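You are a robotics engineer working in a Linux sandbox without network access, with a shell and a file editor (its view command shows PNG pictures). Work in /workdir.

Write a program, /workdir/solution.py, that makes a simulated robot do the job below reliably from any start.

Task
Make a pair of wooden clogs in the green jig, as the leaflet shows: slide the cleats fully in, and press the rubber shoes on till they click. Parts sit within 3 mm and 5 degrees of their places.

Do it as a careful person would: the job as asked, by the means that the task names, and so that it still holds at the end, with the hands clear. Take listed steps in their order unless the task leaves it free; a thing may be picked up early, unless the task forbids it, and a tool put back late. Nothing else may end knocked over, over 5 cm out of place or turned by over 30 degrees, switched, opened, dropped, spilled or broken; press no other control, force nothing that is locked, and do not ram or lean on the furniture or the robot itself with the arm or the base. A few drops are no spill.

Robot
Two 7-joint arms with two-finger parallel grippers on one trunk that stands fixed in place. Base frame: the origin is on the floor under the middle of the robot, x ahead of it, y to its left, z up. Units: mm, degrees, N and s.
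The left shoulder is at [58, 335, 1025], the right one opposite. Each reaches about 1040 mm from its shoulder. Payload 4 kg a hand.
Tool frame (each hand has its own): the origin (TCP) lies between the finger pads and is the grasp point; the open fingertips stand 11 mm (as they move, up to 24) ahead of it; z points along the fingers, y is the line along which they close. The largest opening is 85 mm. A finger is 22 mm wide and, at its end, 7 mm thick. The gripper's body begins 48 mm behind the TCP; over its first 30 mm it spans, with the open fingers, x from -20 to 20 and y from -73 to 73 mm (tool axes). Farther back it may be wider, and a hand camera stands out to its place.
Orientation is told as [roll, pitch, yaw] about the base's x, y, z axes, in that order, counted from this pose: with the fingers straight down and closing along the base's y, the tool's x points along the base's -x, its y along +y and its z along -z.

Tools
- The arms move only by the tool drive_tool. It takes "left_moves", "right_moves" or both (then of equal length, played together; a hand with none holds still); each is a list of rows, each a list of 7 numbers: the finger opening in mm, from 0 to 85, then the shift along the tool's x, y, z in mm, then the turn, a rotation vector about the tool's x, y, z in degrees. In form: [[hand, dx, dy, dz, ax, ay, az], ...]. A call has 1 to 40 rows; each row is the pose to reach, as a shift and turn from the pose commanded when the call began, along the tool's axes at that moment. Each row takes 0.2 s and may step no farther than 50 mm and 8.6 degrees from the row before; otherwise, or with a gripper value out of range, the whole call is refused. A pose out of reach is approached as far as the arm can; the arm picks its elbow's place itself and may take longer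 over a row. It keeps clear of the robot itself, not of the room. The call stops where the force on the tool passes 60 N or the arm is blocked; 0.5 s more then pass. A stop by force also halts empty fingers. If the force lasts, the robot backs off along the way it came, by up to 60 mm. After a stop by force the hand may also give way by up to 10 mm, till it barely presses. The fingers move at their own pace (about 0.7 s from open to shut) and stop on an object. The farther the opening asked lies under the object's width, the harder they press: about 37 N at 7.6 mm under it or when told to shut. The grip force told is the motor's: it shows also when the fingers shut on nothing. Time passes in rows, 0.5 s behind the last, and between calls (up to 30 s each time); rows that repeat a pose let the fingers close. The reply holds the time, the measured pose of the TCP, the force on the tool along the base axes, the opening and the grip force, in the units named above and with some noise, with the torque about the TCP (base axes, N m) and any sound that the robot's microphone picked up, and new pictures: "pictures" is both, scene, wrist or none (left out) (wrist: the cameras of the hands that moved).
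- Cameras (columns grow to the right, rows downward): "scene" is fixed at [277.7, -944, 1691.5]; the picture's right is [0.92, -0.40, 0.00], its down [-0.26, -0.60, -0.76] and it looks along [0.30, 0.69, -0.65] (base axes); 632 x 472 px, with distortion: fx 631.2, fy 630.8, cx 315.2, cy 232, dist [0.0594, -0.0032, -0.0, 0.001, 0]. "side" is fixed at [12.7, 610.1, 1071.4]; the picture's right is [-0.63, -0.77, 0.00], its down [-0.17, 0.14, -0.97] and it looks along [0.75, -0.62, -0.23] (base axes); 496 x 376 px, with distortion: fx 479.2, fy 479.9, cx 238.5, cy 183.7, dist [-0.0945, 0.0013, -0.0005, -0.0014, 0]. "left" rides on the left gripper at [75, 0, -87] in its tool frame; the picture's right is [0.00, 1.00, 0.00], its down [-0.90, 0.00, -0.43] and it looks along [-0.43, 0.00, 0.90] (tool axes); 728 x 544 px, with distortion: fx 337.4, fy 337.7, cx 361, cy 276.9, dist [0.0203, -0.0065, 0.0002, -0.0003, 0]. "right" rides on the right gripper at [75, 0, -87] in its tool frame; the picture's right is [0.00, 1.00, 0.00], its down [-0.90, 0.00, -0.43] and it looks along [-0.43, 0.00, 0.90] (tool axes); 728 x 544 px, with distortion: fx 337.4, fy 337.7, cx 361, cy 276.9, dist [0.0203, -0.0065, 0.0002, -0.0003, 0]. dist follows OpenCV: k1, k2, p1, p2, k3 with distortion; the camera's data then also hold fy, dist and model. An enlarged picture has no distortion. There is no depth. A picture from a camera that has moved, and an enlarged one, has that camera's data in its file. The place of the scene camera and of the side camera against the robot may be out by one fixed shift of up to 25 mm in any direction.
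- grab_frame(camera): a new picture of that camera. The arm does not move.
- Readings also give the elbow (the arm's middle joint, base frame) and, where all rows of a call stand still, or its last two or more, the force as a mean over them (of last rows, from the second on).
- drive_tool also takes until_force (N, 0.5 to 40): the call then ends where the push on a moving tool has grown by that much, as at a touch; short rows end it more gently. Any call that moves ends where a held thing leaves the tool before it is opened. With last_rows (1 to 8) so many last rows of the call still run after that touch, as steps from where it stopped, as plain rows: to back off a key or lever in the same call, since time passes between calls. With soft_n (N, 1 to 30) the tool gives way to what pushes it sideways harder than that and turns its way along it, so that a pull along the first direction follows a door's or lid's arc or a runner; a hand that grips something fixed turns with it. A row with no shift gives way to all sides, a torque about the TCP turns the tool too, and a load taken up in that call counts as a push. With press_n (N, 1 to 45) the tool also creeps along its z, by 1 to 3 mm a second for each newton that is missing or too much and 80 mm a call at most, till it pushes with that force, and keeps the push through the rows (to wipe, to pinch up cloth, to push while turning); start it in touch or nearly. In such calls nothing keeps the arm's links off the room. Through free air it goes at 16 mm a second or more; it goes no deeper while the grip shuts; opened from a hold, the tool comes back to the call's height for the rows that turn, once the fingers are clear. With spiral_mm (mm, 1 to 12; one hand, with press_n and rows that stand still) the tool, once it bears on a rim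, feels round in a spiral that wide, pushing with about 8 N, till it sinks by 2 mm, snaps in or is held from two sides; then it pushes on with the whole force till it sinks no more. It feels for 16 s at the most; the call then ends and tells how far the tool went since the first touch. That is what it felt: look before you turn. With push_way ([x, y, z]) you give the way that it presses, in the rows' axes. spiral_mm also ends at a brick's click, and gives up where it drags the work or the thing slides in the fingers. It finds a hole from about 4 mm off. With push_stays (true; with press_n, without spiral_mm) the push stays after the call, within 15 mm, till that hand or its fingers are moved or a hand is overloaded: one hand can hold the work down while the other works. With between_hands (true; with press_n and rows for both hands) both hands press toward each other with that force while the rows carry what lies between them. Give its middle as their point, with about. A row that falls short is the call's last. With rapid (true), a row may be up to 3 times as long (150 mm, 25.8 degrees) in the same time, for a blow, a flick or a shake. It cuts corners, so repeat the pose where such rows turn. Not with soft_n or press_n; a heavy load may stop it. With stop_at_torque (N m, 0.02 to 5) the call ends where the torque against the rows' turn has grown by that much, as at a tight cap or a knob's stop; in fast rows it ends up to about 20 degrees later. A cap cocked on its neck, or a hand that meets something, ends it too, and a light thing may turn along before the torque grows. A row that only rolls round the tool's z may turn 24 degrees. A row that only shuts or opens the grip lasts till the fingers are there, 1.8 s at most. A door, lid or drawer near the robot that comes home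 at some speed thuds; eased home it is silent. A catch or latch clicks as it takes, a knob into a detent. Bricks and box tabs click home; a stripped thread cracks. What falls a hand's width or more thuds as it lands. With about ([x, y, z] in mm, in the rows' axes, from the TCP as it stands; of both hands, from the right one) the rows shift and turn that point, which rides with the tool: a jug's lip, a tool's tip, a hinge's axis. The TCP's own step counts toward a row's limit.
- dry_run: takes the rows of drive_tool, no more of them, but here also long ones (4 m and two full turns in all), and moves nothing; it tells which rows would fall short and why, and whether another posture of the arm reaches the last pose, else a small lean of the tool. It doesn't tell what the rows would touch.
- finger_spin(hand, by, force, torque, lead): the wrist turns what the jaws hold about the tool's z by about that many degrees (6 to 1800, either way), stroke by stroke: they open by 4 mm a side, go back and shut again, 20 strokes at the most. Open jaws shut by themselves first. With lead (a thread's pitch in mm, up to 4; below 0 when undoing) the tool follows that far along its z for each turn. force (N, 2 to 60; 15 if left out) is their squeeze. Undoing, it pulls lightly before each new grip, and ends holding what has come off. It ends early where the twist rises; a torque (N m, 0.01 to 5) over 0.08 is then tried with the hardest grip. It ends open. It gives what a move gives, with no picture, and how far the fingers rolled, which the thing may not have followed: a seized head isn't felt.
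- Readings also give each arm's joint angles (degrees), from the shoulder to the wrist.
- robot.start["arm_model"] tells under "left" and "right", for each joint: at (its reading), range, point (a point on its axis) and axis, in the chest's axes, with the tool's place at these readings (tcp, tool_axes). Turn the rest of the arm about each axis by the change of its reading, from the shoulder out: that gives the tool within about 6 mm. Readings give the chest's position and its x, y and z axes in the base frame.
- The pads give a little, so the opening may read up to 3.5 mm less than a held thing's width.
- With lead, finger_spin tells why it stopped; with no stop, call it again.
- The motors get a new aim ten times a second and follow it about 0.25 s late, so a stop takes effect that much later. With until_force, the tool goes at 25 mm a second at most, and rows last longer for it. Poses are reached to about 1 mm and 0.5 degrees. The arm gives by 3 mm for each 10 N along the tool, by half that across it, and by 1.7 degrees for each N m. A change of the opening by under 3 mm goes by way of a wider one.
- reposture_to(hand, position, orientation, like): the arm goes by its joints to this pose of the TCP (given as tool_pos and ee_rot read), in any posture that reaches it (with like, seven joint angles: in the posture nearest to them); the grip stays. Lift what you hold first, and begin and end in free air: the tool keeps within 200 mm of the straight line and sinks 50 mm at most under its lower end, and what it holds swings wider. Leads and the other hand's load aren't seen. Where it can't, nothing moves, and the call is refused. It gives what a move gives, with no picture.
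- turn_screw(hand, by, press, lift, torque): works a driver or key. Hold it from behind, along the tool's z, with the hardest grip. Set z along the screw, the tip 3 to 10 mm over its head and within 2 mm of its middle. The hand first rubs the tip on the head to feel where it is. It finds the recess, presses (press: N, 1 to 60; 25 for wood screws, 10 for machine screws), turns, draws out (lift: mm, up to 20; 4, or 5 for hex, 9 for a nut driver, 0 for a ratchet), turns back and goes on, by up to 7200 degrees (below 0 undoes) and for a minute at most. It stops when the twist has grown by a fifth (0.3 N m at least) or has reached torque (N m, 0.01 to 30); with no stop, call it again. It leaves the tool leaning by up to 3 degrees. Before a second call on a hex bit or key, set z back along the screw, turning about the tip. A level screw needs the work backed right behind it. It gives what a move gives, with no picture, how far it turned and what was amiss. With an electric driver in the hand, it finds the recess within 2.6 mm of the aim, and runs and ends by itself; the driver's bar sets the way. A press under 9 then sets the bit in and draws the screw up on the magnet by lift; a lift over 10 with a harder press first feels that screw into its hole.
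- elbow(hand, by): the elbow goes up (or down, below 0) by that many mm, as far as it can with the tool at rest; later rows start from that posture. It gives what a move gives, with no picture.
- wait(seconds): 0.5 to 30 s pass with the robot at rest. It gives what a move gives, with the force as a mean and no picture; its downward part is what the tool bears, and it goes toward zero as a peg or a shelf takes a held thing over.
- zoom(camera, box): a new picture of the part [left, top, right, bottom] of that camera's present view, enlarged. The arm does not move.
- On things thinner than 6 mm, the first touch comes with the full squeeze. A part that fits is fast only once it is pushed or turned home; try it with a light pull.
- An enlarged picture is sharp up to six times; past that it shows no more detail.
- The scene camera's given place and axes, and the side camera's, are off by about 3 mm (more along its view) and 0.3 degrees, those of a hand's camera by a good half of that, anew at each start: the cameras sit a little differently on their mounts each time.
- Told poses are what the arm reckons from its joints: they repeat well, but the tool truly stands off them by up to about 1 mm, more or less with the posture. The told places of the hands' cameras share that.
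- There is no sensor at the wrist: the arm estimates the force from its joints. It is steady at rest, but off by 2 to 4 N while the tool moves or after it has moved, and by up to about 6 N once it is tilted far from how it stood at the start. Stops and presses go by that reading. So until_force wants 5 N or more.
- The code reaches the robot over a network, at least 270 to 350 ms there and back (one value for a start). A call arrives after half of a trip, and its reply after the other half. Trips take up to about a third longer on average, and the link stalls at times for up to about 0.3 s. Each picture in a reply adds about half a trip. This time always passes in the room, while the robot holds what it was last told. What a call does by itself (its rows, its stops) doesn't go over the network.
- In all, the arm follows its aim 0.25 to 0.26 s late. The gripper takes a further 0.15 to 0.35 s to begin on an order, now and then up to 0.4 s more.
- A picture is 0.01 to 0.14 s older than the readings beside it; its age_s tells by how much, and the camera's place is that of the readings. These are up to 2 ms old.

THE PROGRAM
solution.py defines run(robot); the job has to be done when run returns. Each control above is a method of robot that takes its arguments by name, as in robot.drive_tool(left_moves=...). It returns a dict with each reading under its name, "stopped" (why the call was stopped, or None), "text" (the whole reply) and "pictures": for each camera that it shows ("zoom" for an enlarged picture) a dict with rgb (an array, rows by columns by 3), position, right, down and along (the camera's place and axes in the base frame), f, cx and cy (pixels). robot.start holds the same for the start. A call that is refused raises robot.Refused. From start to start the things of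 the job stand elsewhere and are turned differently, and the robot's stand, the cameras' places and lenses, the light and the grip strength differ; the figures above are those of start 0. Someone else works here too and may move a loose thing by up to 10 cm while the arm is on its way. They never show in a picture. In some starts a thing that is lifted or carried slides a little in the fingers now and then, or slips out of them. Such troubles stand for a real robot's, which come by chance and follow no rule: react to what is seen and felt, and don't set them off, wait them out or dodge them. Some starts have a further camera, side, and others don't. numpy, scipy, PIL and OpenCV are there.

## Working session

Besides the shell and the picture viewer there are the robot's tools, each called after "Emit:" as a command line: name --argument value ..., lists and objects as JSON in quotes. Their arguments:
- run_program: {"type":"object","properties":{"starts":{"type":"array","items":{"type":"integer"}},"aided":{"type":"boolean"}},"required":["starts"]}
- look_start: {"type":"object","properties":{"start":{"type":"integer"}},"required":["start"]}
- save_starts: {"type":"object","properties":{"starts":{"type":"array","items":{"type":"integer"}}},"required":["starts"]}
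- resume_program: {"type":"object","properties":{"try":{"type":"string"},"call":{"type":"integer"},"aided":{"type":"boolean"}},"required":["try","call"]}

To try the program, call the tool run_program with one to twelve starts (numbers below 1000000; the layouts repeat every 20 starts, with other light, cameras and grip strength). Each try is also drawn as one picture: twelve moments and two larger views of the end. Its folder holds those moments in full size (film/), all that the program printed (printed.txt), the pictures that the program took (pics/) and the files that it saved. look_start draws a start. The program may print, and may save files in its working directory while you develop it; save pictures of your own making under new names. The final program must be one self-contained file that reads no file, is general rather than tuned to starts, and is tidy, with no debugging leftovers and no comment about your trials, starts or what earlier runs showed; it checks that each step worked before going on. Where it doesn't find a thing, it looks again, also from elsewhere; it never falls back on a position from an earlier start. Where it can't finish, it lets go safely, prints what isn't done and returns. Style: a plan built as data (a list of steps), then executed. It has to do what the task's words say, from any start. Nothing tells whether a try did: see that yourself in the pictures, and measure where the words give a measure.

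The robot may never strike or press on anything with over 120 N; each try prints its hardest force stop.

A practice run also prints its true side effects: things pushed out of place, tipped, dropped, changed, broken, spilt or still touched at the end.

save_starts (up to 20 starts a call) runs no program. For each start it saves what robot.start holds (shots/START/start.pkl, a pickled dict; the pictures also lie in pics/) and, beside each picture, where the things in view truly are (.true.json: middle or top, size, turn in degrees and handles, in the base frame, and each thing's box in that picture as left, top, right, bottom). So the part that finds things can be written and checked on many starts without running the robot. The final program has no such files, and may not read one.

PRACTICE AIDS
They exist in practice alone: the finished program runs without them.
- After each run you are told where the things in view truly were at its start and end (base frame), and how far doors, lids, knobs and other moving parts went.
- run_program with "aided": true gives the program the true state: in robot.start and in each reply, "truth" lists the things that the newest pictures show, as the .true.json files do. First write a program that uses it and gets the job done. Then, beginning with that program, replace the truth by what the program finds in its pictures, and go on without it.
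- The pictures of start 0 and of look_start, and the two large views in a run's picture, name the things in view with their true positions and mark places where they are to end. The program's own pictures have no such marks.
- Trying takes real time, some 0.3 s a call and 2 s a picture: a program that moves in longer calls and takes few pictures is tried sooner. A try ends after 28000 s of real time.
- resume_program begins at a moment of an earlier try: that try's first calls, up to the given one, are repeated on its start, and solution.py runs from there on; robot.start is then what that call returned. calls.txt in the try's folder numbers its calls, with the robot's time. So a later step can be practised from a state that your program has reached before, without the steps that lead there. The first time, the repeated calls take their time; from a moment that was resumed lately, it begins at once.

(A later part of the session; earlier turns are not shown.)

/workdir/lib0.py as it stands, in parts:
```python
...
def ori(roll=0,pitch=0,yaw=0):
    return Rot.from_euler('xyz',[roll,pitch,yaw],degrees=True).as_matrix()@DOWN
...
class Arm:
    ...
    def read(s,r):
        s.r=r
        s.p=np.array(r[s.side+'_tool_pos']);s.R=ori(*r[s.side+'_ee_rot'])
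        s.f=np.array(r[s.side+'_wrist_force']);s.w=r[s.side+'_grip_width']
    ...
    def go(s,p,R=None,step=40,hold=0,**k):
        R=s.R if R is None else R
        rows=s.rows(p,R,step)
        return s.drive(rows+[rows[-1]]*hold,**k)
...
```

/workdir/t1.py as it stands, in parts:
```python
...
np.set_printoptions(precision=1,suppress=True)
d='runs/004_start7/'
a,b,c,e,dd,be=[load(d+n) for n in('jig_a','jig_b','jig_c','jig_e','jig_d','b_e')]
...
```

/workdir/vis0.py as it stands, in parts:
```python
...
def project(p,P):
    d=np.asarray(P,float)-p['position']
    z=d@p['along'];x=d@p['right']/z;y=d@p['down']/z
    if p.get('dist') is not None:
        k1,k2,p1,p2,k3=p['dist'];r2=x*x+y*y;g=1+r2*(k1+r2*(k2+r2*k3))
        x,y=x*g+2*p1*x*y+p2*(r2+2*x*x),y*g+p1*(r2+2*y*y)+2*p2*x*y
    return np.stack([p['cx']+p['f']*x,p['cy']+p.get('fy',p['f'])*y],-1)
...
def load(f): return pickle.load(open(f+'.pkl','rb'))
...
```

View /tmp/m.png

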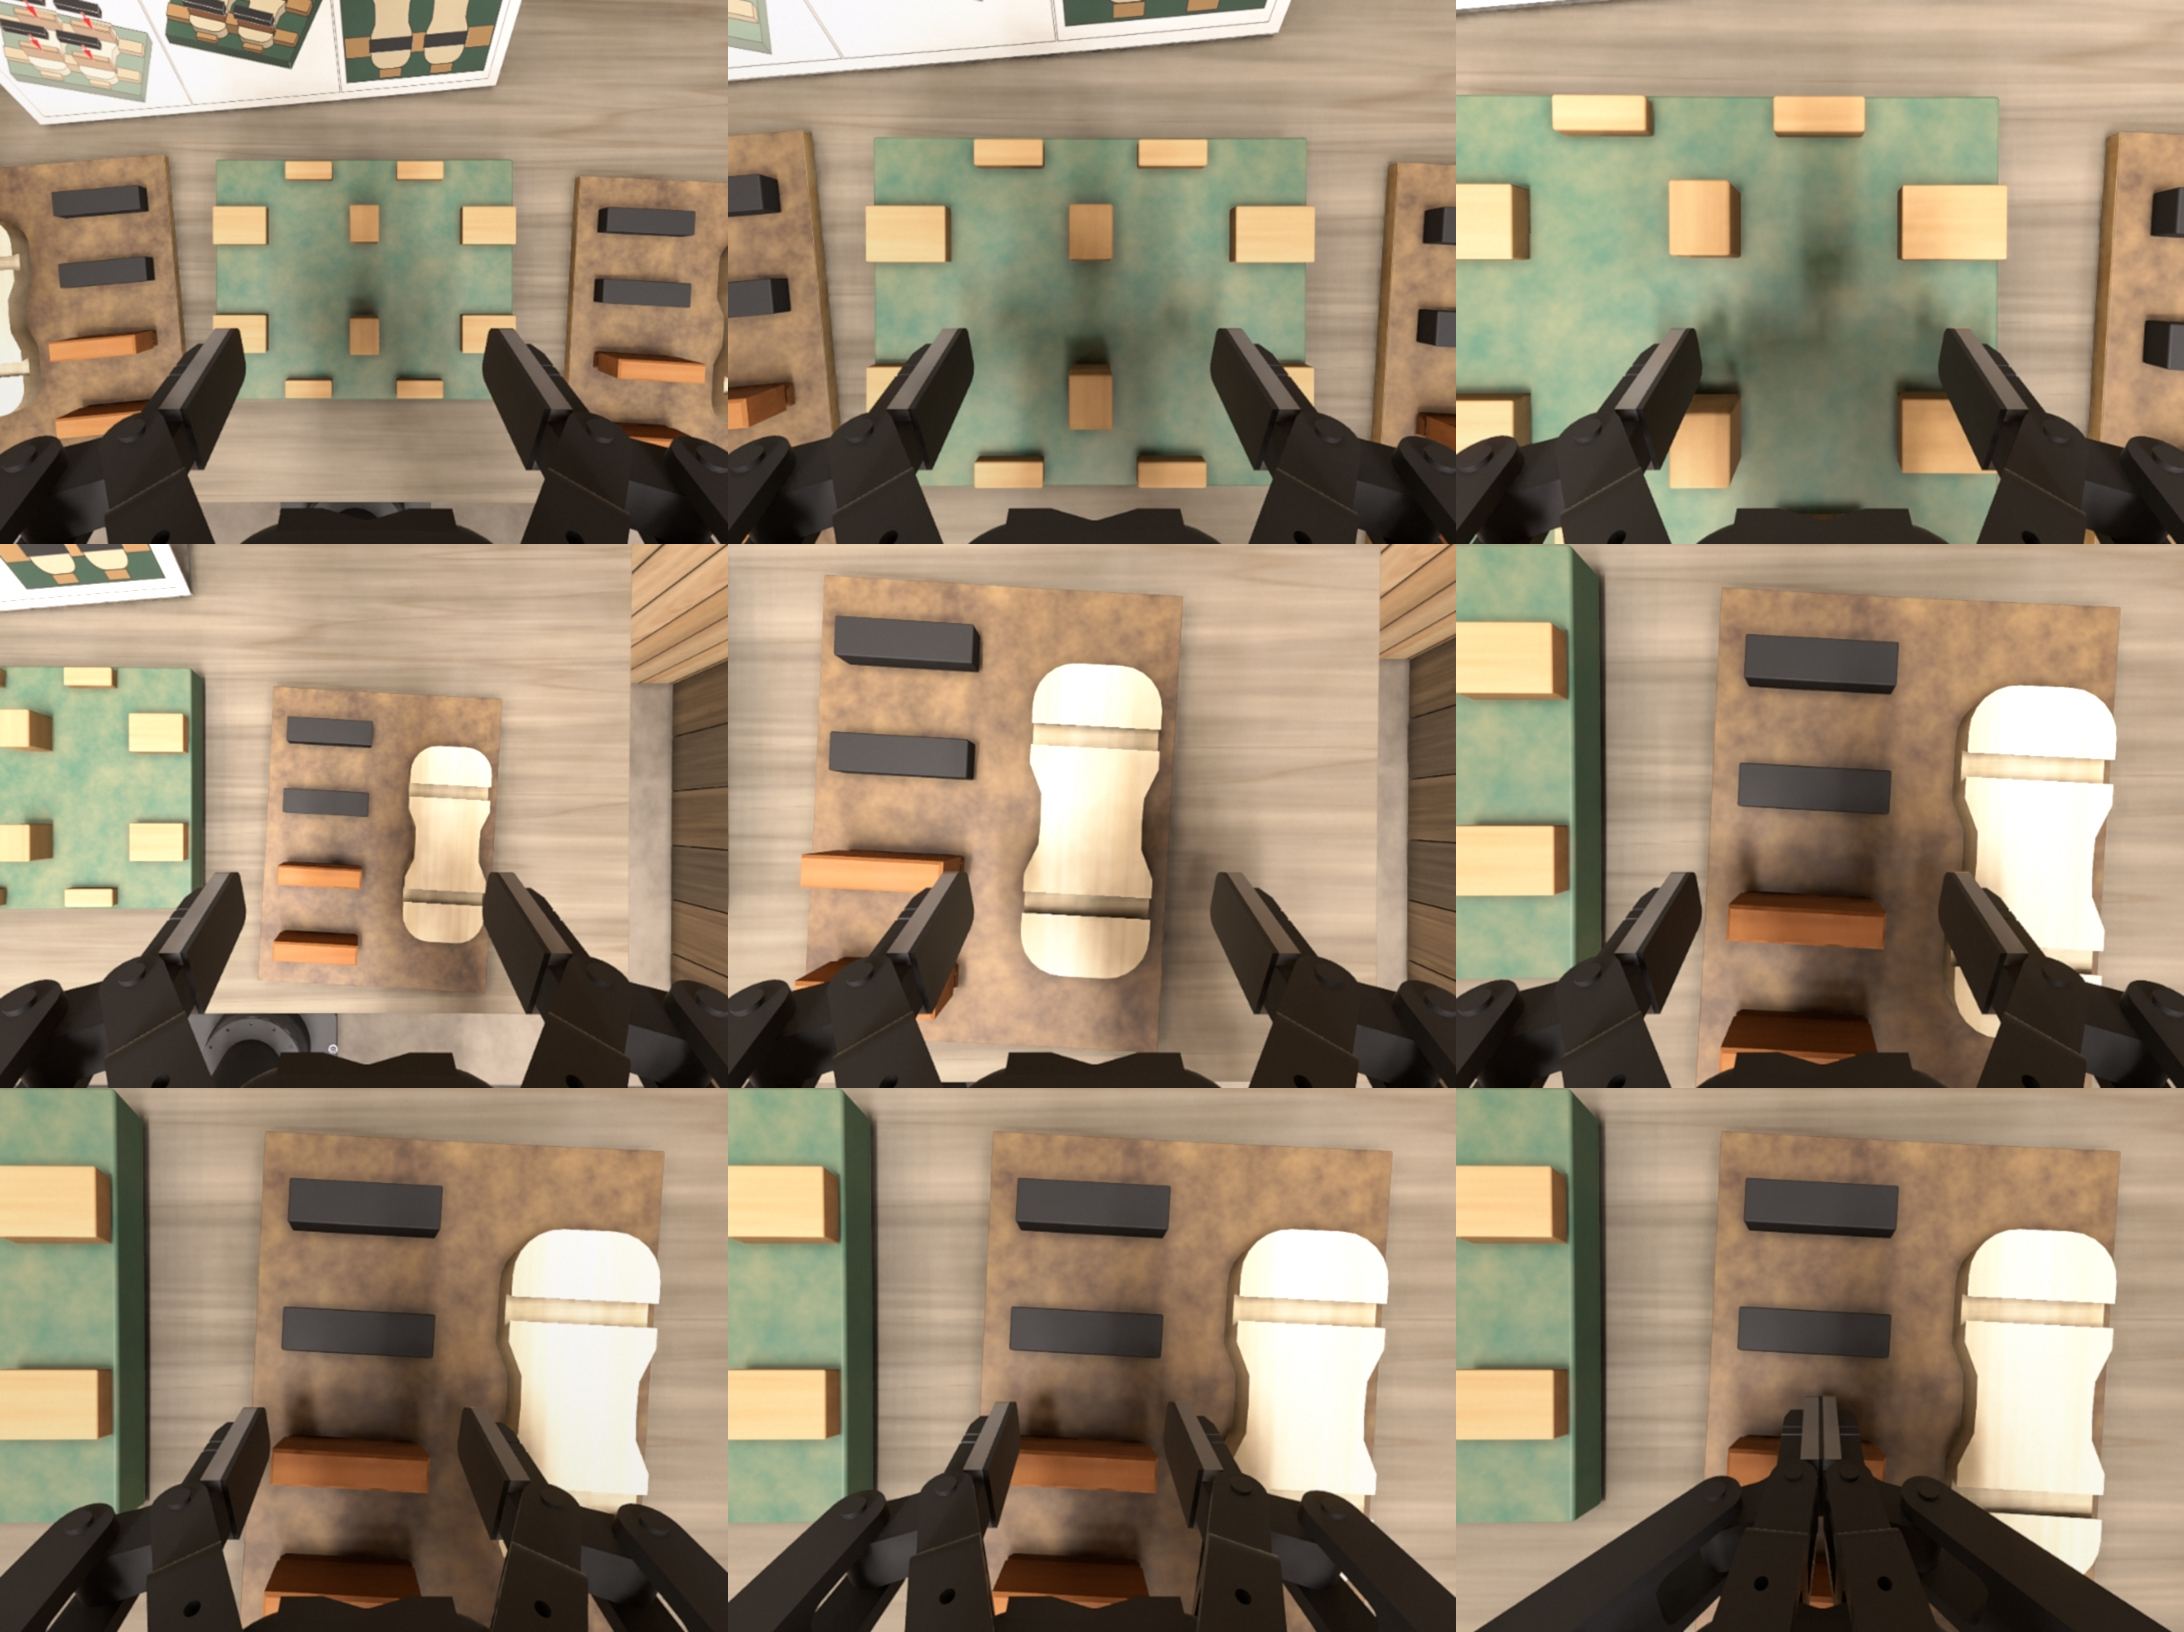

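```bash
cd /workdir; cat > dims.py <<'E'
from vis0 import *
from scipy.spatial.transform import Rotation as Rot
from scipy.optimize import least_squares
np.set_printoptions(precision=2,suppress=True,linewidth=200)
Z=np.array([0,0,1.])
def loop(pts,z,r=0,closed=True,bottom=False,n=None):
    E=[];pts=np.array(pts,float)
    for i in range(len(pts)-(not closed)):
        a,b=pts[i],pts[(i+1)%len(pts)];d=(b-a)/np.linalg.norm(b-a);o=np.array([d[1],-d[0],0])
        E.append((np.r_[a,z],np.r_[b,z],o if bottom else Z,o,r))
    return E
def rect(x0,x1,y0,y1): return [(x0,y0),(x1,y0),(x1,y1),(x0,y1)]
def jig(d):
    H,hs,he,hc,gx,sw,si,ei,eo,ey,ew,cw,cy,r,so=d
    E=loop(rect(-105,105,-130,130),H,r)
    for sx in(-1,1):
        E+=loop(rect(sx*gx-cw,sx*gx+cw,-cy,cy),hc,r)
        for sy in(-1,1):
            E+=loop(rect(sx*gx-sw,sx*gx+sw,*sorted([sy*si,sy*so])),hs,r)
            E+=loop(rect(*sorted([sx*ei,sx*eo]),sy*ey-ew,sy*ey+ew),he,r)
    return E
def samples(E,n=8):
    t=np.linspace(.15,.85,n)
    P=np.array([a+(b-a)*k for a,b,*_ in E for k in t]);D=np.repeat([(b-a)/np.linalg.norm(b-a) for a,b,*_ in E],n,0)
    return P,D,np.repeat([e[2] for e in E],n,0),np.repeat([e[3] for e in E],n,0),np.repeat([e[4] for e in E],n)
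def seen(S,R,t,p):
    P,D,N1,N2,r=S;P=P@R.T+t;D=D@R.T;N1=N1@R.T;N2=N2@R.T
    v=p['position']-P;v/=np.linalg.norm(v,axis=1)[:,None]
    f1=(N1*v).sum(1);f2=(N2*v).sum(1)
    m=np.cross(D,v);m/=np.linalg.norm(m,axis=1)[:,None];m*=np.sign((m*(N1+N2)).sum(1))[:,None]
    mid=(N1+N2)/np.linalg.norm(N1+N2,axis=1)[:,None]
    both=(f1>0)&(f2>0)
    Q=P-r[:,None]*(N1+N2)+r[:,None]*np.where(both[:,None],mid,m)
    uv=project(p,Q);T=project(p,Q+.1*D)-uv;T/=np.linalg.norm(T,axis=1)[:,None]
    return uv,np.c_[T[:,1],-T[:,0]],((f1>0)|(f2>0))&~(both&(np.minimum(f1,f2)<.2)),both
def measure(p,uv,n,rng):
    img=p['rgb'].astype(np.float32);s=np.arange(-rng-1,rng+1.01,.25);T=np.c_[-n[:,1],n[:,0]]
    prof=0
    for k in(-1.5,0,1.5):
        q=(uv[:,None]+k*T[:,None]+s[None,:,None]*n[:,None]).astype(np.float32)
        prof=prof+cv2.remap(img,q[...,0],q[...,1],cv2.INTER_CUBIC)/3
    g=np.linalg.norm(prof[:,6:]-prof[:,:-6],axis=2);s=s[3:-3]
    i=np.clip((g*np.exp(-(s/rng)**2)).argmax(1),1,len(s)-2);k=np.arange(len(i))
    for _ in range(4): i=np.clip(i+(g[k,i+1]>g[k,i])*1-(g[k,i-1]>g[k,i])*1,1,len(s)-2)
    a,b,c=g[k,i-1],g[k,i],g[k,i+1]
    off=s[i]+.25*np.clip(.5*(a-c)/(a-2*b+c-1e-6),-1,1)
    ok=(b>12)&(uv>5).all(1)&(uv<[722,538]).all(1)&(prof.max(2).min(1)>p.get('dark',0))
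    return uv+off[:,None]*n,ok
def fit(model,d0,pics,R0,t0,sig,name,n=8,ranges=(8,5,3,2,2),ts=3):
    K=len(pics);nd=len(d0);x=np.r_[d0,np.zeros(6*K)]
    def pose(x,k): q=x[nd+6*k:nd+6*k+6];return Rot.from_rotvec(q[3:],degrees=True).as_matrix()@R0,t0+q[:3]
    for it,rng in enumerate(ranges):
        S=samples(model(x[:nd]),n);M=[]
        for k,p in enumerate(pics):
            uv,nn,vis,both=seen(S,*pose(x,k),p);m,ok=measure(p,uv,nn,rng);M.append((m,nn,ok&vis))
        def f(x):
            S=samples(model(x[:nd]),n);o=[]
            for k,p in enumerate(pics):
                m,nn,ok=M[k];o.append(((seen(S,*pose(x,k),p)[0]-m)*nn).sum(1)[ok])
            q=x[nd:].reshape(-1,6)
            return np.r_[np.concatenate(o),.3*(x[:nd]-d0)/sig,(.3*q/[ts,ts,ts,.2,.2,1]).ravel()]
        s=least_squares(f,x,loss='cauchy',f_scale=rng/6,max_nfev=12);x=s.x
    print(name,x[:nd],'med',np.median(abs(s.fun)));print(x[nd:].reshape(-1,6))
    return x
if __name__=='__main__':
    pics=[load('runs/006_start7/'+n) for n in('r1','r2','r3','r4','r5','r6','l2','l3')]+[load('runs/004_start7/'+n) for n in('jig_a','jig_b','jig_c','jig_e','jig_d')]
    for p in pics:p['dark']=75
    d0=np.array([23,34,31,46,46,16,83.5,85.7,101,47.5,20,16,12,1.,130]);sig=np.ones(15)*2;sig[3]=.01;sig[13]=.5
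    print('H,hs,he,hc,gx,sw,si,ei,eo,ey,ew,cw,cy,r,so')
    fit(jig,d0,pics,np.eye(3),np.array([707,-20,740.]),sig,'jig')
E
time python3 dims.py
```

```text
H,hs,he,hc,gx,sw,si,ei,eo,ey,ew,cw,cy,r,so
jig [ 23.8   34.28  31.99  46.    46.14  15.81  83.56  86.12 101.07  47.6   19.76  14.77  11.75  -0.67 128.13] med 0.1307839403153548
[[ 0.92 -1.33  0.13  0.05 -0.06 -0.04]
 [ 0.9  -1.31  0.01 -0.08 -0.01 -0.02]
 [ 1.04 -1.35  0.42 -0.01  0.    0.02]
 [ 1.46 -1.04  0.2  -0.03  0.   -0.02]
 [ 0.95 -1.39  0.33 -0.03 -0.01 -0.01]
 [ 1.31 -1.14 -0.03 -0.08 -0.11 -0.05]
 [ 0.72  0.85 -2.31  0.01 -0.11 -0.01]
 [ 0.2   0.85 -2.51  0.04 -0.15  0.02]
 [ 0.28  0.6  -0.18  0.05 -0.09 -0.02]
 [-0.19  0.52 -0.08  0.1  -0.16  0.01]
 [-0.33  0.97 -0.35  0.11 -0.25  0.05]
 [-0.21  0.7  -0.13  0.06 -0.12 -0.02]
 [ 1.81  0.71  0.05  0.01 -0.19 -0.03]]
real	0m19.904s
user	0m21.947s
sys	0m0.264s
```

```bash
cd /workdir; cat > t3.py <<'E'
from dims import *
def rz(a): return Rot.from_euler('z',a,degrees=True).as_matrix()
TH=np.radians([0,15,30,45,60,75,90])
def sole(d):
    L,W,ww,x1,x2,gx,gw,H,fl=d[:9];ax,ay=d[9:11];rr=np.r_[0,d[11:16],0]
    q=[(L-ax+(ax+e)*np.cos(t),W-ay+(ay+e)*np.sin(t)) for t,e in zip(TH,rr)]
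    end=[(gx+gw,-W)]+[(x,-y) for x,y in q[::-1]]+q+[(gx+gw,W)]
    E=loop(end,H)+loop(-np.array(end),H)
    h=[(gx-gw,-W),(gx-gw,W),(x2,W),(x1,ww),(-x1,ww),(-x2,W)]
    E+=loop(h+[(-x,-y) for x,y in h],H)
    return E
pics=[load('runs/006_start7/'+n) for n in('r7','r8','r9','w0')]+[load('runs/004_start7/'+n) for n in('b_d','b_e')]
for p in pics:p['dark']=60
d0=np.array([85,35,27.5,16,30,46,6,16,10,30,27,0,0,0,0,0]);sig=np.ones(16)*3;sig[7]=.01;sig[5]=.01
x=fit(sole,d0,pics,rz(-3),np.array([658.5,-373.5,749.]),sig,'L,W,ww,x1,x2,gx,gw,H,fl,ax,ay',n=5)
def show(model,x,nd,pics,R0,t0,ks,half=130):
    o=[]
    for k in ks:
        q=x[nd+6*k:nd+6*k+6];R=Rot.from_rotvec(q[3:],degrees=True).as_matrix()@R0;t=t0+q[:3];p=pics[k]
        c=project(p,t).astype(int);im=cv2.resize(p['rgb'],None,fx=3,fy=3,interpolation=cv2.INTER_CUBIC)
        uv,_,vis,_=seen(samples(model(x[:nd]),8),R,t,p)
        for u in uv[vis]: cv2.circle(im,tuple((u*3+1).round().astype(int)),1,(0,0,255),-1)
        im=np.pad(im,((600,600),(600,600),(0,0)));c=c*3+600
        o.append(im[c[1]-3*half[1]:c[1]+3*half[1],c[0]-3*half[0]:c[0]+3*half[0]])
    return np.hstack(o)
a=show(sole,x,16,pics,rz(-3),np.array([658.5,-373.5,749.]),[1,3],(100,170))
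def shoe(d):
    w,l,H=d
    return loop(rect(-w,w,-l,l),H)+loop(rect(-w,w,-l,l),0,bottom=True)
pics=[load('runs/006_start7/'+n) for n in('r7','r8','r9')]+[load('runs/004_start7/'+n) for n in('b_d','b_e')]
def shoes(d):
    return [(a+[s*63,0,0],b+[s*63,0,0],*c) for a,b,*c in shoe(d) for s in(0,1)]
x=fit(shoes,np.array([11,38,13.]),pics,rz(-3),np.array([695.5,-267.5,749.]),np.ones(3),'shoe',ts=1)
Image.fromarray(a).save('/tmp/m.png')
E
time python3 t3.py
```

```text
L,W,ww,x1,x2,gx,gw,H,fl,ax,ay [85.17 35.13 27.85 13.26 29.98 46.    5.86 16.   10.   29.19 23.51  0.26  0.84  1.38  1.56  0.81] med 0.07936286130022625
[[ 1.05 -1.05  2.18  0.07 -0.07 -0.1 ]
 [ 0.93 -1.02  1.77 -0.04 -0.05 -0.09]
 [ 1.09 -0.79  1.96 -0.07  0.   -0.09]
 [ 1.   -0.87  1.85 -0.06 -0.01 -0.06]
 [-0.36  1.26  1.39 -0.01 -0.13 -0.16]
 [-0.63  1.    1.16 -0.03 -0.15 -0.11]]
shoe [10.69 37.81 11.82] med 0.11662500397560632
[[ 0.91 -1.11  2.85  0.06  0.07 -0.11]
 [ 1.07 -0.47  1.8  -0.32 -0.03 -0.15]
 [ 1.13 -0.6   2.06 -0.02 -0.01 -0.06]
 [ 0.54  2.1   0.16  3.86 -1.    2.05]
 [-0.65  1.51  1.67 -0.14 -0.16 -0.14]]
real	0m10.499s
user	0m14.041s
sys	0m0.164s
```

View /tmp/m.png

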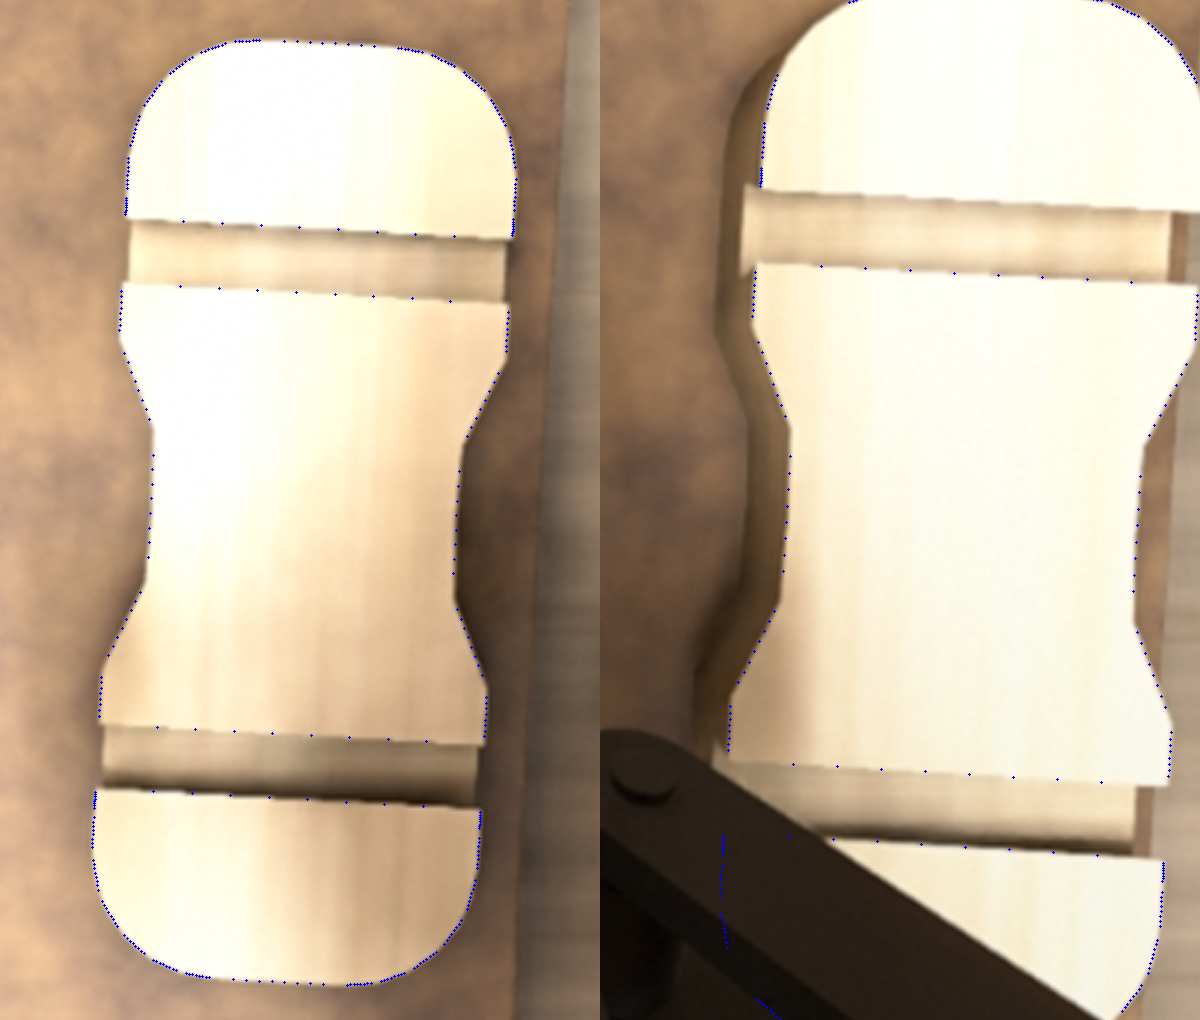

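```bash
cd /workdir; cat > body.py <<'E'
def rz(a): return Rot.from_euler('z',a,degrees=True).as_matrix()
def ry(a): return Rot.from_euler('y',a,degrees=True).as_matrix()
def rx(a): return Rot.from_euler('x',a,degrees=True).as_matrix()
def lean(a,yaw=0): return rz(yaw)@ry(-a)@ori(0,0,180)
def run(robot):
    np.set_printoptions(precision=2,suppress=True)
    R=Arm(robot,'right')
    R.go([600,-200,950],ori(0,0,-90),hold=1)
    R.go([707,-68,830],lean(15),hold=2)
    def step(d,rot=(0,0,0),n=2,**k):
        p0=R.p;R0=R.R
        r=robot.drive_tool(right_moves=[[R.open,*map(float,R.R.T@d),*map(float,R.R.T@rot)]]*n,pictures='none',**k);R.read(r)
        print(d,rot,'->',R.p-p0,Rot.from_matrix(R.R@R0.T).as_rotvec(degrees=True),R.p,R.f,r['stopped'] or '',r['time_s'])
    for ax in (0,1):
        e=np.eye(3)[ax]
        for s in (.3,.3,.3,.3,.3,-.5,-.5,-.5,-.5,1,1,-1,-1,2,-2): step(s*e)
    for s in (.2,.2,.2,-.4,-.4,1,-1): step(np.zeros(3),np.array([0,0,s]))
    for s in (-3,-3,-3,3,3,3): step(np.array([0,0,s]))
    step(np.zeros(3),n=10)
    R.go([707,-68,795],lean(15),hold=2)
    R.go([707,-68,765],lean(15),step=2,until_force=8)
    step(np.zeros(3))
    step(np.zeros(3))
    step(np.array([0,0,-1.]))
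    step(np.array([0,0,-1.]))
    step(np.array([0,0,-1.]))
    step(np.zeros(3))
    step(np.array([0,0,1.]))
    step(np.array([0,0,10.]))
    print(R.r['text'])
    print(robot.dry_run(right_moves=[[85,0,0,0,0,0,0],[85,-300,0,0,0,0,0]]))
E
cat lib0.py body.py > solution.py
```

```text
(no output)
```

Emit:
run_program --starts '[7]'

```text
start 7: the program ran to its end; ended at 80 s after 57 calls; force stops 0; side effects: none; picture: runs/007_start7/film.png
truly, at the start (base frame, mm): clog sole middle [673.0, 314.0, 757.0], turned -85.0 degrees; dovetailed cleat middle [588.0, 198.0, 765.0], turned -85.0 degrees; dovetailed cleat middle [651.0, 203.0, 765.0], turned -85.0 degrees; clog sole middle [658.0, -373.0, 757.0], turned -93.0 degrees; dovetailed cleat middle [569.0, -260.0, 765.0], turned -93.0 degrees; dovetailed cleat middle [632.0, -264.0, 765.0], turned -93.0 degrees; rubber shoe middle [713.0, 209.0, 755.0], turned -85.0 degrees; rubber shoe middle [776.0, 215.0, 755.0], turned -85.0 degrees; rubber shoe middle [695.0, -267.0, 755.0], turned -93.0 degrees; rubber shoe middle [758.0, -270.0, 755.0], turned -93.0 degrees; parts board middle [662.0, -315.0, 744.0], turned -93.0 degrees; parts board middle [678.0, 256.0, 744.0], turned -85.0 degrees; clog jig middle [707.0, -20.0, 763.0], turned -90.0 degrees
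truly, at the end (base frame, mm): clog sole middle [673.0, 314.0, 757.0], turned -85.0 degrees; dovetailed cleat middle [588.0, 198.0, 765.0], turned -85.0 degrees; dovetailed cleat middle [651.0, 203.0, 765.0], turned -85.0 degrees; clog sole middle [658.0, -373.0, 757.0], turned -93.0 degrees; dovetailed cleat middle [569.0, -260.0, 765.0], turned -93.0 degrees; dovetailed cleat middle [632.0, -264.0, 765.0], turned -93.0 degrees; rubber shoe middle [713.0, 209.0, 755.0], turned -85.0 degrees; rubber shoe middle [776.0, 215.0, 755.0], turned -85.0 degrees; rubber shoe middle [695.0, -267.0, 755.0], turned -93.0 degrees; rubber shoe middle [758.0, -270.0, 755.0], turned -93.0 degrees; clog jig middle [707.0, -20.0, 763.0], turned -90.0 degrees; parts board middle [662.0, -315.0, 744.0], turned -93.0 degrees; clog leaflet middle [964.0, 76.0, 873.0], turned -85.0 degrees; parts board middle [678.0, 256.0, 744.0], turned -85.0 degrees
.3] [-0.1 -0.8 -0.2]  60.0
[0 0 3] (0, 0, 0) -> [0.  0.  2.7] [0. 0. 0.] [705.9 -68.1 830. ] [ 1.1 -0.1 -0.5]  61.4
[0. 0. 0.] (0, 0, 0) -> [-0.1 -0.1 -0.2] [0. 0. 0.] [705.8 -68.2 829.8] [1.6 0.4 0. ]  64.2
right t 65.7 [707.7 -67.9 795.8] [-0.2, 15.2, -179.8] F [-0.8 -0.5 -0.4] M [0.06, -0.3, 0.05] w 85.0 0.0 None ["right joints allow a turn about the tool's z of: [180.0, -230.0]"]
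right t 69.4 [707.5 -67.9 777.6] [0.0, 14.8, 179.8] F [-0.7 -1.1  0. ] M [0.12, -0.15, 0.08] w 85.0 0.1 stopped in row 14 (right hand): the force on the tool changed by as much as was asked; the commanded pose now lies on the row's line, as far along as the tool got ["right joints allow a turn about the tool's z of: [180.0, -230.0]", "stopped in row 14 (right hand): the force on the tool changed by as much as was asked; the commanded pose now lies on the row's line, as far along as the tool got"]
[0. 0. 0.] (0, 0, 0) -> [ 0.1 -0.2  0. ] [-0.  -0.1  0. ] [707.6 -68.1 777.6] [-0.1 -1.5 -0.1]  70.6
[0. 0. 0.] (0, 0, 0) -> [0. 0. 0.] [0. 0. 0.] [707.6 -68.1 777.6] [-0.5 -1.8 -0.1]  71.9
[ 0.  0. -1.] (0, 0, 0) -> [0.2 0.1 0. ] [0. 0. 0.] [707.8 -68.  777.6] [ 0.2 -1.3  1.3]  73.2
[ 0.  0. -1.] (0, 0, 0) -> [-0.1  0.1  0. ] [-0.  -0.1 -0. ] [707.7 -67.9 777.6] [ 1.3 -0.7  2.8]  74.5
[ 0.  0. -1.] (0, 0, 0) -> [ 0.   0.  -0.1] [0. 0. 0.] [707.7 -67.9 777.5] [ 1.  -0.6  4. ]  75.8
[0. 0. 0.] (0, 0, 0) -> [0. 0. 0.] [0. 0. 0.] [707.7 -67.9 777.5] [ 0.9 -0.7  4. ]  77.0
[0. 0. 1.] (0, 0, 0) -> [ 0.  -0.1  0.1] [0. 0. 0.] [707.7 -68.  777.6] [1.3 0.  2.8]  78.3
[ 0.  0. 10.] (0, 0, 0) -> [-0.8 -0.4  7.1] [0.  0.1 0. ] [706.9 -68.4 784.7] [ 1.1 -0.4  1.3]  79.5
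time_s: 79.5
left_tool_pos: [422.0, 183.0, 1073.3]
left_ee_rot: [0.1, 0.0, 0.0]
left_wrist_force: [-0.8, -1.0, -1.0]
left_moment: [0.1, -0.06, -0.1]
left_grip_width: 85.0
left_finger_force: 0.2
left_joint angles: [3.0, 12.7, -24.1, 88.3, 5.3, 80.2, 152.6]
left_elbow: [149.9, 330.9, 1435.9]
right_tool_pos: [706.9, -68.4, 784.7]
right_ee_rot: [0.0, 14.9, 179.8]
right_wrist_force: [1.1, -0.4, 1.3]
right_moment: [-0.06, 0.08, -0.06]
right_grip_width: 85.0
right_finger_force: 0.0
right_joint angles: [23.1, 58.1, -3.5, 63.3, 12.9, 45.7, -32.8]
right_elbow: [391.0, -195.0, 1247.0]
right joints allow a turn about the tool's z of: [180.0, -230.0]
chest position: [-0.0, 0.1, 1024.8]
chest axes: [[1.0, 0.0, 0.0], [0.0, 1.0, 0.0], [0.0, 0.0, 1.0]]
{'stopped': None, 'text': 'every row is in reach', 'every row is in reach': '', 'pictures': {}}
```

```bash
cd /workdir; cut -c1-260 runs/$(ls runs | tail -1)/printed.txt | head -64
```

```text
right t 3.4 [ 600.  -199.6  950. ] [0.0, -0.2, -90.0] F [-1.1  0.3 -0.5] M [-0.08, -0.18, 0.06] w 85.0 0.0 None ["right joints allow a turn about the tool's z of: [280.0, -130.0]"]
right t 7.0 [707.  -67.5 830.2] [-0.2, 14.9, -179.8] F [-0.5 -0.2 -0.3] M [-0.04, -0.12, 0.05] w 85.0 0.1 None ["right joints allow a turn about the tool's z of: [180.0, -230.0]"]
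[0.3 0.  0. ] (0, 0, 0) -> [-0.1 -0.1  0.1] [-0.1  -0.   -0.03] [706.9 -67.6 830.3] [-0.4  0.3 -0.4]  8.3
[0.3 0.  0. ] (0, 0, 0) -> [ 0.   0.  -0.1] [0. 0. 0.] [706.9 -67.6 830.2] [-0.4  0.  -0.5]  9.5
[0.3 0.  0. ] (0, 0, 0) -> [0. 0. 0.] [0. 0. 0.] [706.9 -67.6 830.2] [ 0.   0.1 -0.8]  10.8
[0.3 0.  0. ] (0, 0, 0) -> [ 1.2 -0.4 -0.1] [0. 0. 0.] [708.1 -68.  830.1] [-0.3  0.1  0.1]  12.1
[0.3 0.  0. ] (0, 0, 0) -> [0.1 0.  0.2] [0. 0. 0.] [708.2 -68.  830.3] [ 0.2  0.1 -0.4]  13.4
[-0.5 -0.  -0. ] (0, 0, 0) -> [-0.1  0.   0. ] [0. 0. 0.] [708.1 -68.  830.3] [0.4 0.  0.4]  14.6
[-0.5 -0.  -0. ] (0, 0, 0) -> [-1.3  0.4  0.2] [0. 0. 0.] [706.8 -67.6 830.5] [ 1.2 -0.5 -0.7]  15.9
[-0.5 -0.  -0. ] (0, 0, 0) -> [ 0.   0.  -0.1] [0. 0. 0.] [706.8 -67.6 830.4] [ 1.5 -0.2 -0.2]  17.1
[-0.5 -0.  -0. ] (0, 0, 0) -> [-0.5 -0.2  0.2] [ 0.1  -0.1   0.03] [706.3 -67.8 830.6] [ 1.3 -0.4  0.1]  18.4
[1. 0. 0.] (0, 0, 0) -> [ 0.8  0.5 -0.6] [-0.1   0.1  -0.03] [707.1 -67.3 830. ] [ 0.8 -0.5 -0.1]  19.6
[1. 0. 0.] (0, 0, 0) -> [ 1.5 -0.4 -0.2] [0. 0. 0.] [708.6 -67.7 829.8] [ 0.6  0.3 -0.3]  20.9
[-1. -0. -0.] (0, 0, 0) -> [-1.1 -0.6  0.2] [0. 0. 0.] [707.5 -68.3 830. ] [ 0.3 -0.4 -0.1]  22.1
[-1. -0. -0.] (0, 0, 0) -> [-1.4  0.4  0.2] [0. 0. 0.] [706.1 -67.9 830.2] [ 0.1 -0.6  0.2]  23.4
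[2. 0. 0.] (0, 0, 0) -> [ 2.3  0.3 -0.3] [0. 0. 0.] [708.4 -67.6 829.9] [ 0.  -0.2  0.3]  24.6
[-2. -0. -0.] (0, 0, 0) -> [-2.1 -0.2  0.5] [0. 0. 0.] [706.3 -67.8 830.4] [ 0.2 -0.2  0.2]  25.9
[0.  0.3 0. ] (0, 0, 0) -> [ 0.   0.  -0.2] [0. 0. 0.] [706.3 -67.8 830.2] [ 0.5 -0.4  0.9]  27.2
[0.  0.3 0. ] (0, 0, 0) -> [0. 0. 0.] [0. 0. 0.] [706.3 -67.8 830.2] [ 0.5 -0.6  0. ]  28.4
[0.  0.3 0. ] (0, 0, 0) -> [-0.5  0.8 -0.1] [0. 0. 0.] [705.8 -67.  830.1] [ 1.  -0.2 -0.8]  29.7
[0.  0.3 0. ] (0, 0, 0) -> [0. 0. 0.] [0. 0. 0.] [705.8 -67.  830.1] [ 0.9 -0.3 -0.3]  31.0
[0.  0.3 0. ] (0, 0, 0) -> [ 0.9  0.6 -0.1] [0. 0. 0.] [706.7 -66.4 830. ] [ 0.  -0.2  0.3]  32.2
[-0.  -0.5 -0. ] (0, 0, 0) -> [0.1 0.  0.2] [0. 0. 0.] [706.8 -66.4 830.2] [0.1 0.4 0.1]  33.5
[-0.  -0.5 -0. ] (0, 0, 0) -> [-0.9 -0.5  0. ] [0. 0. 0.] [705.9 -66.9 830.2] [ 0.4 -0.1 -0.8]  34.7
[-0.  -0.5 -0. ] (0, 0, 0) -> [ 0.5 -0.8  0.1] [0. 0. 0.] [706.4 -67.7 830.3] [-0.4  0.3  0.2]  36.0
[-0.  -0.5 -0. ] (0, 0, 0) -> [0. 0. 0.] [0. 0. 0.] [706.4 -67.7 830.3] [-0.3  0.2  0.2]  37.3
[0. 1. 0.] (0, 0, 0) -> [0. 0. 0.] [0. 0. 0.] [706.4 -67.7 830.3] [-0.2  0.2  0.7]  38.6
[0. 1. 0.] (0, 0, 0) -> [ 0.3  1.3 -0.1] [0. 0. 0.] [706.7 -66.4 830.2] [ 0.6 -0.3 -0.7]  39.9
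[-0. -1. -0.] (0, 0, 0) -> [ 0.  -1.2  0.2] [0.1  0.   0.03] [706.7 -67.6 830.4] [ 1.1 -0.1 -0.5]  41.1
[-0. -1. -0.] (0, 0, 0) -> [-0.1  0.1 -0.2] [-0.1  -0.   -0.03] [706.6 -67.5 830.2] [ 1.6  0.  -0.2]  42.4
[0. 2. 0.] (0, 0, 0) -> [-0.4  0.9 -0.1] [0. 0. 0.] [706.2 -66.6 830.1] [ 1.2 -0.4 -0.6]  43.6
[-0. -2. -0.] (0, 0, 0) -> [-0.5 -1.5 -0.1] [0. 0. 0.] [705.7 -68.1 830. ] [ 0.4 -0.4 -0.3]  44.9
[0. 0. 0.] [0.  0.  0.2] -> [0.  0.1 0.1] [0. 0. 0.] [705.7 -68.  830.1] [ 0.4 -1.1  0.2]  46.2
[0. 0. 0.] [0.  0.  0.2] -> [0.  0.  0.1] [0. 0. 0.] [705.7 -68.  830.2] [ 0.1 -1.   0.3]  47.5
[0. 0. 0.] [0.  0.  0.2] -> [ 0.   0.  -0.1] [ 0.  -0.   0.5] [705.7 -68.  830.1] [ 0.  -0.3  0.1]  48.7
[0. 0. 0.] [ 0.   0.  -0.4] -> [0.1 0.1 0.2] [-0.   0.  -0.5] [705.8 -67.9 830.3] [ 0.4  0.3 -0.8]  50.0
[0. 0. 0.] [ 0.   0.  -0.4] -> [0. 0. 0.] [ 0.   0.  -0.5] [705.8 -67.9 830.3] [ 0.   0.2 -0.8]  51.3
[0. 0. 0.] [0 0 1] -> [ 0.3 -0.6 -0.2] [0.1  0.   0.83] [706.1 -68.5 830.1] [ 0.4  0.3 -0.4]  52.5
[0. 0. 0.] [ 0  0 -1] -> [-0.4  0.6  0.1] [-0.1  -0.   -0.83] [705.7 -67.9 830.2] [ 1.  -0.7  0.2]  53.8
[ 0  0 -3] (0, 0, 0) -> [ 0.  -0.3 -3.4] [0. 0. 0.] [705.7 -68.2 826.8] [-0.6  0.5 -0.7]  55.0
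[ 0  0 -3] (0, 0, 0) -> [ 0.1 -0.1 -2.8] [0. 0. 0.] [705.8 -68.3 824. ] [ 0.3 -0.5 -0.2]  56.3
[ 0  0 -3] (0, 0, 0) -> [ 0.4  0.4 -2.9] [0. 0. 0.] [706.2 -67.9 821.1] [-0.3  0.5 -0.1]  57.5
[0 0 3] (0, 0, 0) -> [-0.1 -0.3  2.9] [ 0.1  -0.    0.03] [706.1 -68.2 824. ] [ 0.2  1.2 -0.1]  58.8
[0 0 3] (0, 0, 0) -> [-0.2  0.1  3.3] [0. 0. 0.] [705.9 -68.1 827.3] [-0.1 -0.8 -0.2]  60.0
[0 0 3] (0, 0, 0) -> [0.  0.  2.7] [0. 0. 0.] [705.9 -68.1 830. ] [ 1.1 -0.1 -0.5]  61.4
[0. 0. 0.] (0, 0, 0) -> [-0.1 -0.1 -0.2] [0. 0. 0.] [705.8 -68.2 829.8] [1.6 0.4 0. ]  64.2
right t 65.7 [707.7 -67.9 795.8] [-0.2, 15.2, -179.8] F [-0.8 -0.5 -0.4] M [0.06, -0.3, 0.05] w 85.0 0.0 None ["right joints allow a turn about the tool's z of: [180.0, -230.0]"]
right t 69.4 [707.5 -67.9 777.6] [0.0, 14.8, 179.8] F [-0.7 -1.1  0. ] M [0.12, -0.15, 0.08] w 85.0 0.1 stopped in row 14 (right hand): the force on the tool changed by as much as was asked; the commanded pose now lies on the row's line, as far along as the to
[0. 0. 0.] (0, 0, 0) -> [ 0.1 -0.2  0. ] [-0.  -0.1  0. ] [707.6 -68.1 777.6] [-0.1 -1.5 -0.1]  70.6
[0. 0. 0.] (0, 0, 0) -> [0. 0. 0.] [0. 0. 0.] [707.6 -68.1 777.6] [-0.5 -1.8 -0.1]  71.9
[ 0.  0. -1.] (0, 0, 0) -> [0.2 0.1 0. ] [0. 0. 0.] [707.8 -68.  777.6] [ 0.2 -1.3  1.3]  73.2
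[ 0.  0. -1.] (0, 0, 0) -> [-0.1  0.1  0. ] [-0.  -0.1 -0. ] [707.7 -67.9 777.6] [ 1.3 -0.7  2.8]  74.5
[ 0.  0. -1.] (0, 0, 0) -> [ 0.   0.  -0.1] [0. 0. 0.] [707.7 -67.9 777.5] [ 1.  -0.6  4. ]  75.8
[0. 0. 0.] (0, 0, 0) -> [0. 0. 0.] [0. 0. 0.] [707.7 -67.9 777.5] [ 0.9 -0.7  4. ]  77.0
[0. 0. 1.] (0, 0, 0) -> [ 0.  -0.1  0.1] [0. 0. 0.] [707.7 -68.  777.6] [1.3 0.  2.8]  78.3
[ 0.  0. 10.] (0, 0, 0) -> [-0.8 -0.4  7.1] [0.  0.1 0. ] [706.9 -68.4 784.7] [ 1.1 -0.4  1.3]  79.5
time_s: 79.5
left_tool_pos: [422.0, 183.0, 1073.3]
left_ee_rot: [0.1, 0.0, 0.0]
left_wrist_force: [-0.8, -1.0, -1.0]
left_moment: [0.1, -0.06, -0.1]
left_grip_width: 85.0
left_finger_force: 0.2
left_joint angles: [3.0, 12.7, -24.1, 88.3, 5.3, 80.2, 152.6]
```

```bash
cd /workdir; cat > t4.py <<'E'
from vis0 import *
import os,json
np.set_printoptions(precision=2,suppress=True,linewidth=200)
D={};ims=[]
for s in sorted(map(int,os.listdir('shots'))):
    st=pickle.load(open(f'shots/{s}/start.pkl','rb'))
    for h in('left','right'):
        p=st['pictures'][h];im=cv2.blur(p['rgb'].astype(np.float32),(3,3))
        def col(P):
            u,v=project(p,P)
            if not(5<u<722 and 5<v<(480 if 250<u<475 else 320)): return None
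            return im[int(v+.5),int(u+.5)]
        tb=[c for c in (col([560,y,740]) for y in range(-150,150,20)) if c is not None]
        if not tb: continue
        tb=np.median(tb,0);D.setdefault('table',[]).append((tb,tb))
        if s>1000: ims.append(cv2.resize(p['rgb'][130:470],None,fx=.55,fy=.55,interpolation=cv2.INTER_AREA))
        T=json.load(open(f'shots/{s}/pics/000_{h}.true.json'))['things']
        for t in T:
            P=[*t['centre'][:2],t['foot_top_z'][1]]
            if 'jig' in t['name']: L=[('block',[661,-20,786]),('block',[661,85,774]),('block',[661,-125,774]),('green',[700,30,764]),('green',[630,-70,764])]
            elif 'board' in t['name']: L=[('board',np.add(P,[d,0,0])) for d in(-120,-60,0,60)]
            else: L=[(t['name'],P)]
            for n,P in L:
                c=col(P)
                if c is not None: D.setdefault(n,[]).append((c,tb))
for n,v in D.items():
    v=np.array(v);c=np.log(v[:,0]+8);r=c-np.log(v[:,1]+8)
    q=lambda a:np.percentile(a,[0,3,50,97,100])
    print(n,len(v),'\n  G',q(v[:,0,1]),'rg',q(c[:,0]-c[:,1]),'gb',q(c[:,1]-c[:,2]),'\n  rel G',q(r[:,1]),'rg',q(r[:,0]-r[:,1]),'gb',q(r[:,1]-r[:,2]))
Image.fromarray(np.vstack([np.hstack(ims[i*4:i*4+4]) for i in range(len(ims)//4)])).save('/tmp/m.png')
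E
python3 t4.py
```

```text
table 61 
  G [130.56 132.09 148.89 197.58 202.89] rg [0.06 0.08 0.13 0.18 0.19] gb [0.12 0.13 0.17 0.23 0.26] 
  rel G [0. 0. 0. 0. 0.] rg [0. 0. 0. 0. 0.] gb [0. 0. 0. 0. 0.]
clog sole 39 
  G [187.89 191.96 219.78 254.86 255.  ] rg [-0.01  0.    0.1   0.16  0.17] gb [0.   0.01 0.19 0.23 0.25] 
  rel G [0.22 0.22 0.35 0.49 0.5 ] rg [-0.16 -0.15 -0.03  0.01  0.01] gb [-0.18 -0.15  0.02  0.04  0.04]
dovetailed cleat 137 
  G [ 95.89 104.75 127.11 174.45 179.44] rg [0.33 0.35 0.44 0.5  0.52] gb [0.39 0.43 0.51 0.58 0.62] 
  rel G [-0.34 -0.28 -0.14 -0.07 -0.04] rg [0.23 0.24 0.31 0.35 0.35] gb [0.27 0.28 0.34 0.37 0.38]
rubber shoe 122 
  G [47.44 48.4  58.11 79.01 86.89] rg [-0.01  0.01  0.08  0.15  0.17] gb [-0.01 -0.    0.06  0.13  0.15] 
  rel G [-0.99 -0.96 -0.87 -0.8  -0.77] rg [-0.07 -0.07 -0.05 -0.    0.02] gb [-0.15 -0.14 -0.12 -0.06 -0.02]
board 234 
  G [ 68.33  88.   103.28 146.89 162.44] rg [0.17 0.2  0.26 0.32 0.34] gb [0.2  0.23 0.28 0.36 0.39] 
  rel G [-0.63 -0.45 -0.34 -0.2  -0.13] rg [0.11 0.11 0.13 0.15 0.16] gb [0.07 0.08 0.11 0.14 0.16]
green 48 
  G [107.   116.21 136.28 187.32 199.56] rg [-0.19 -0.17 -0.12 -0.06 -0.04] gb [0.18 0.2  0.25 0.32 0.35] 
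  rel G [-0.22 -0.17 -0.09 -0.02  0.02] rg [-0.31 -0.29 -0.25 -0.17 -0.15] gb [0.05 0.06 0.07 0.1  0.12]
block 46 
  G [157.11 160.34 182.83 241.08 245.44] rg [0.04 0.05 0.24 0.28 0.3 ] gb [0.26 0.28 0.38 0.42 0.45] 
  rel G [0.12 0.13 0.17 0.21 0.22] rg [-0.07 -0.05  0.12  0.14  0.14] gb [0.11 0.14 0.21 0.22 0.23]
```

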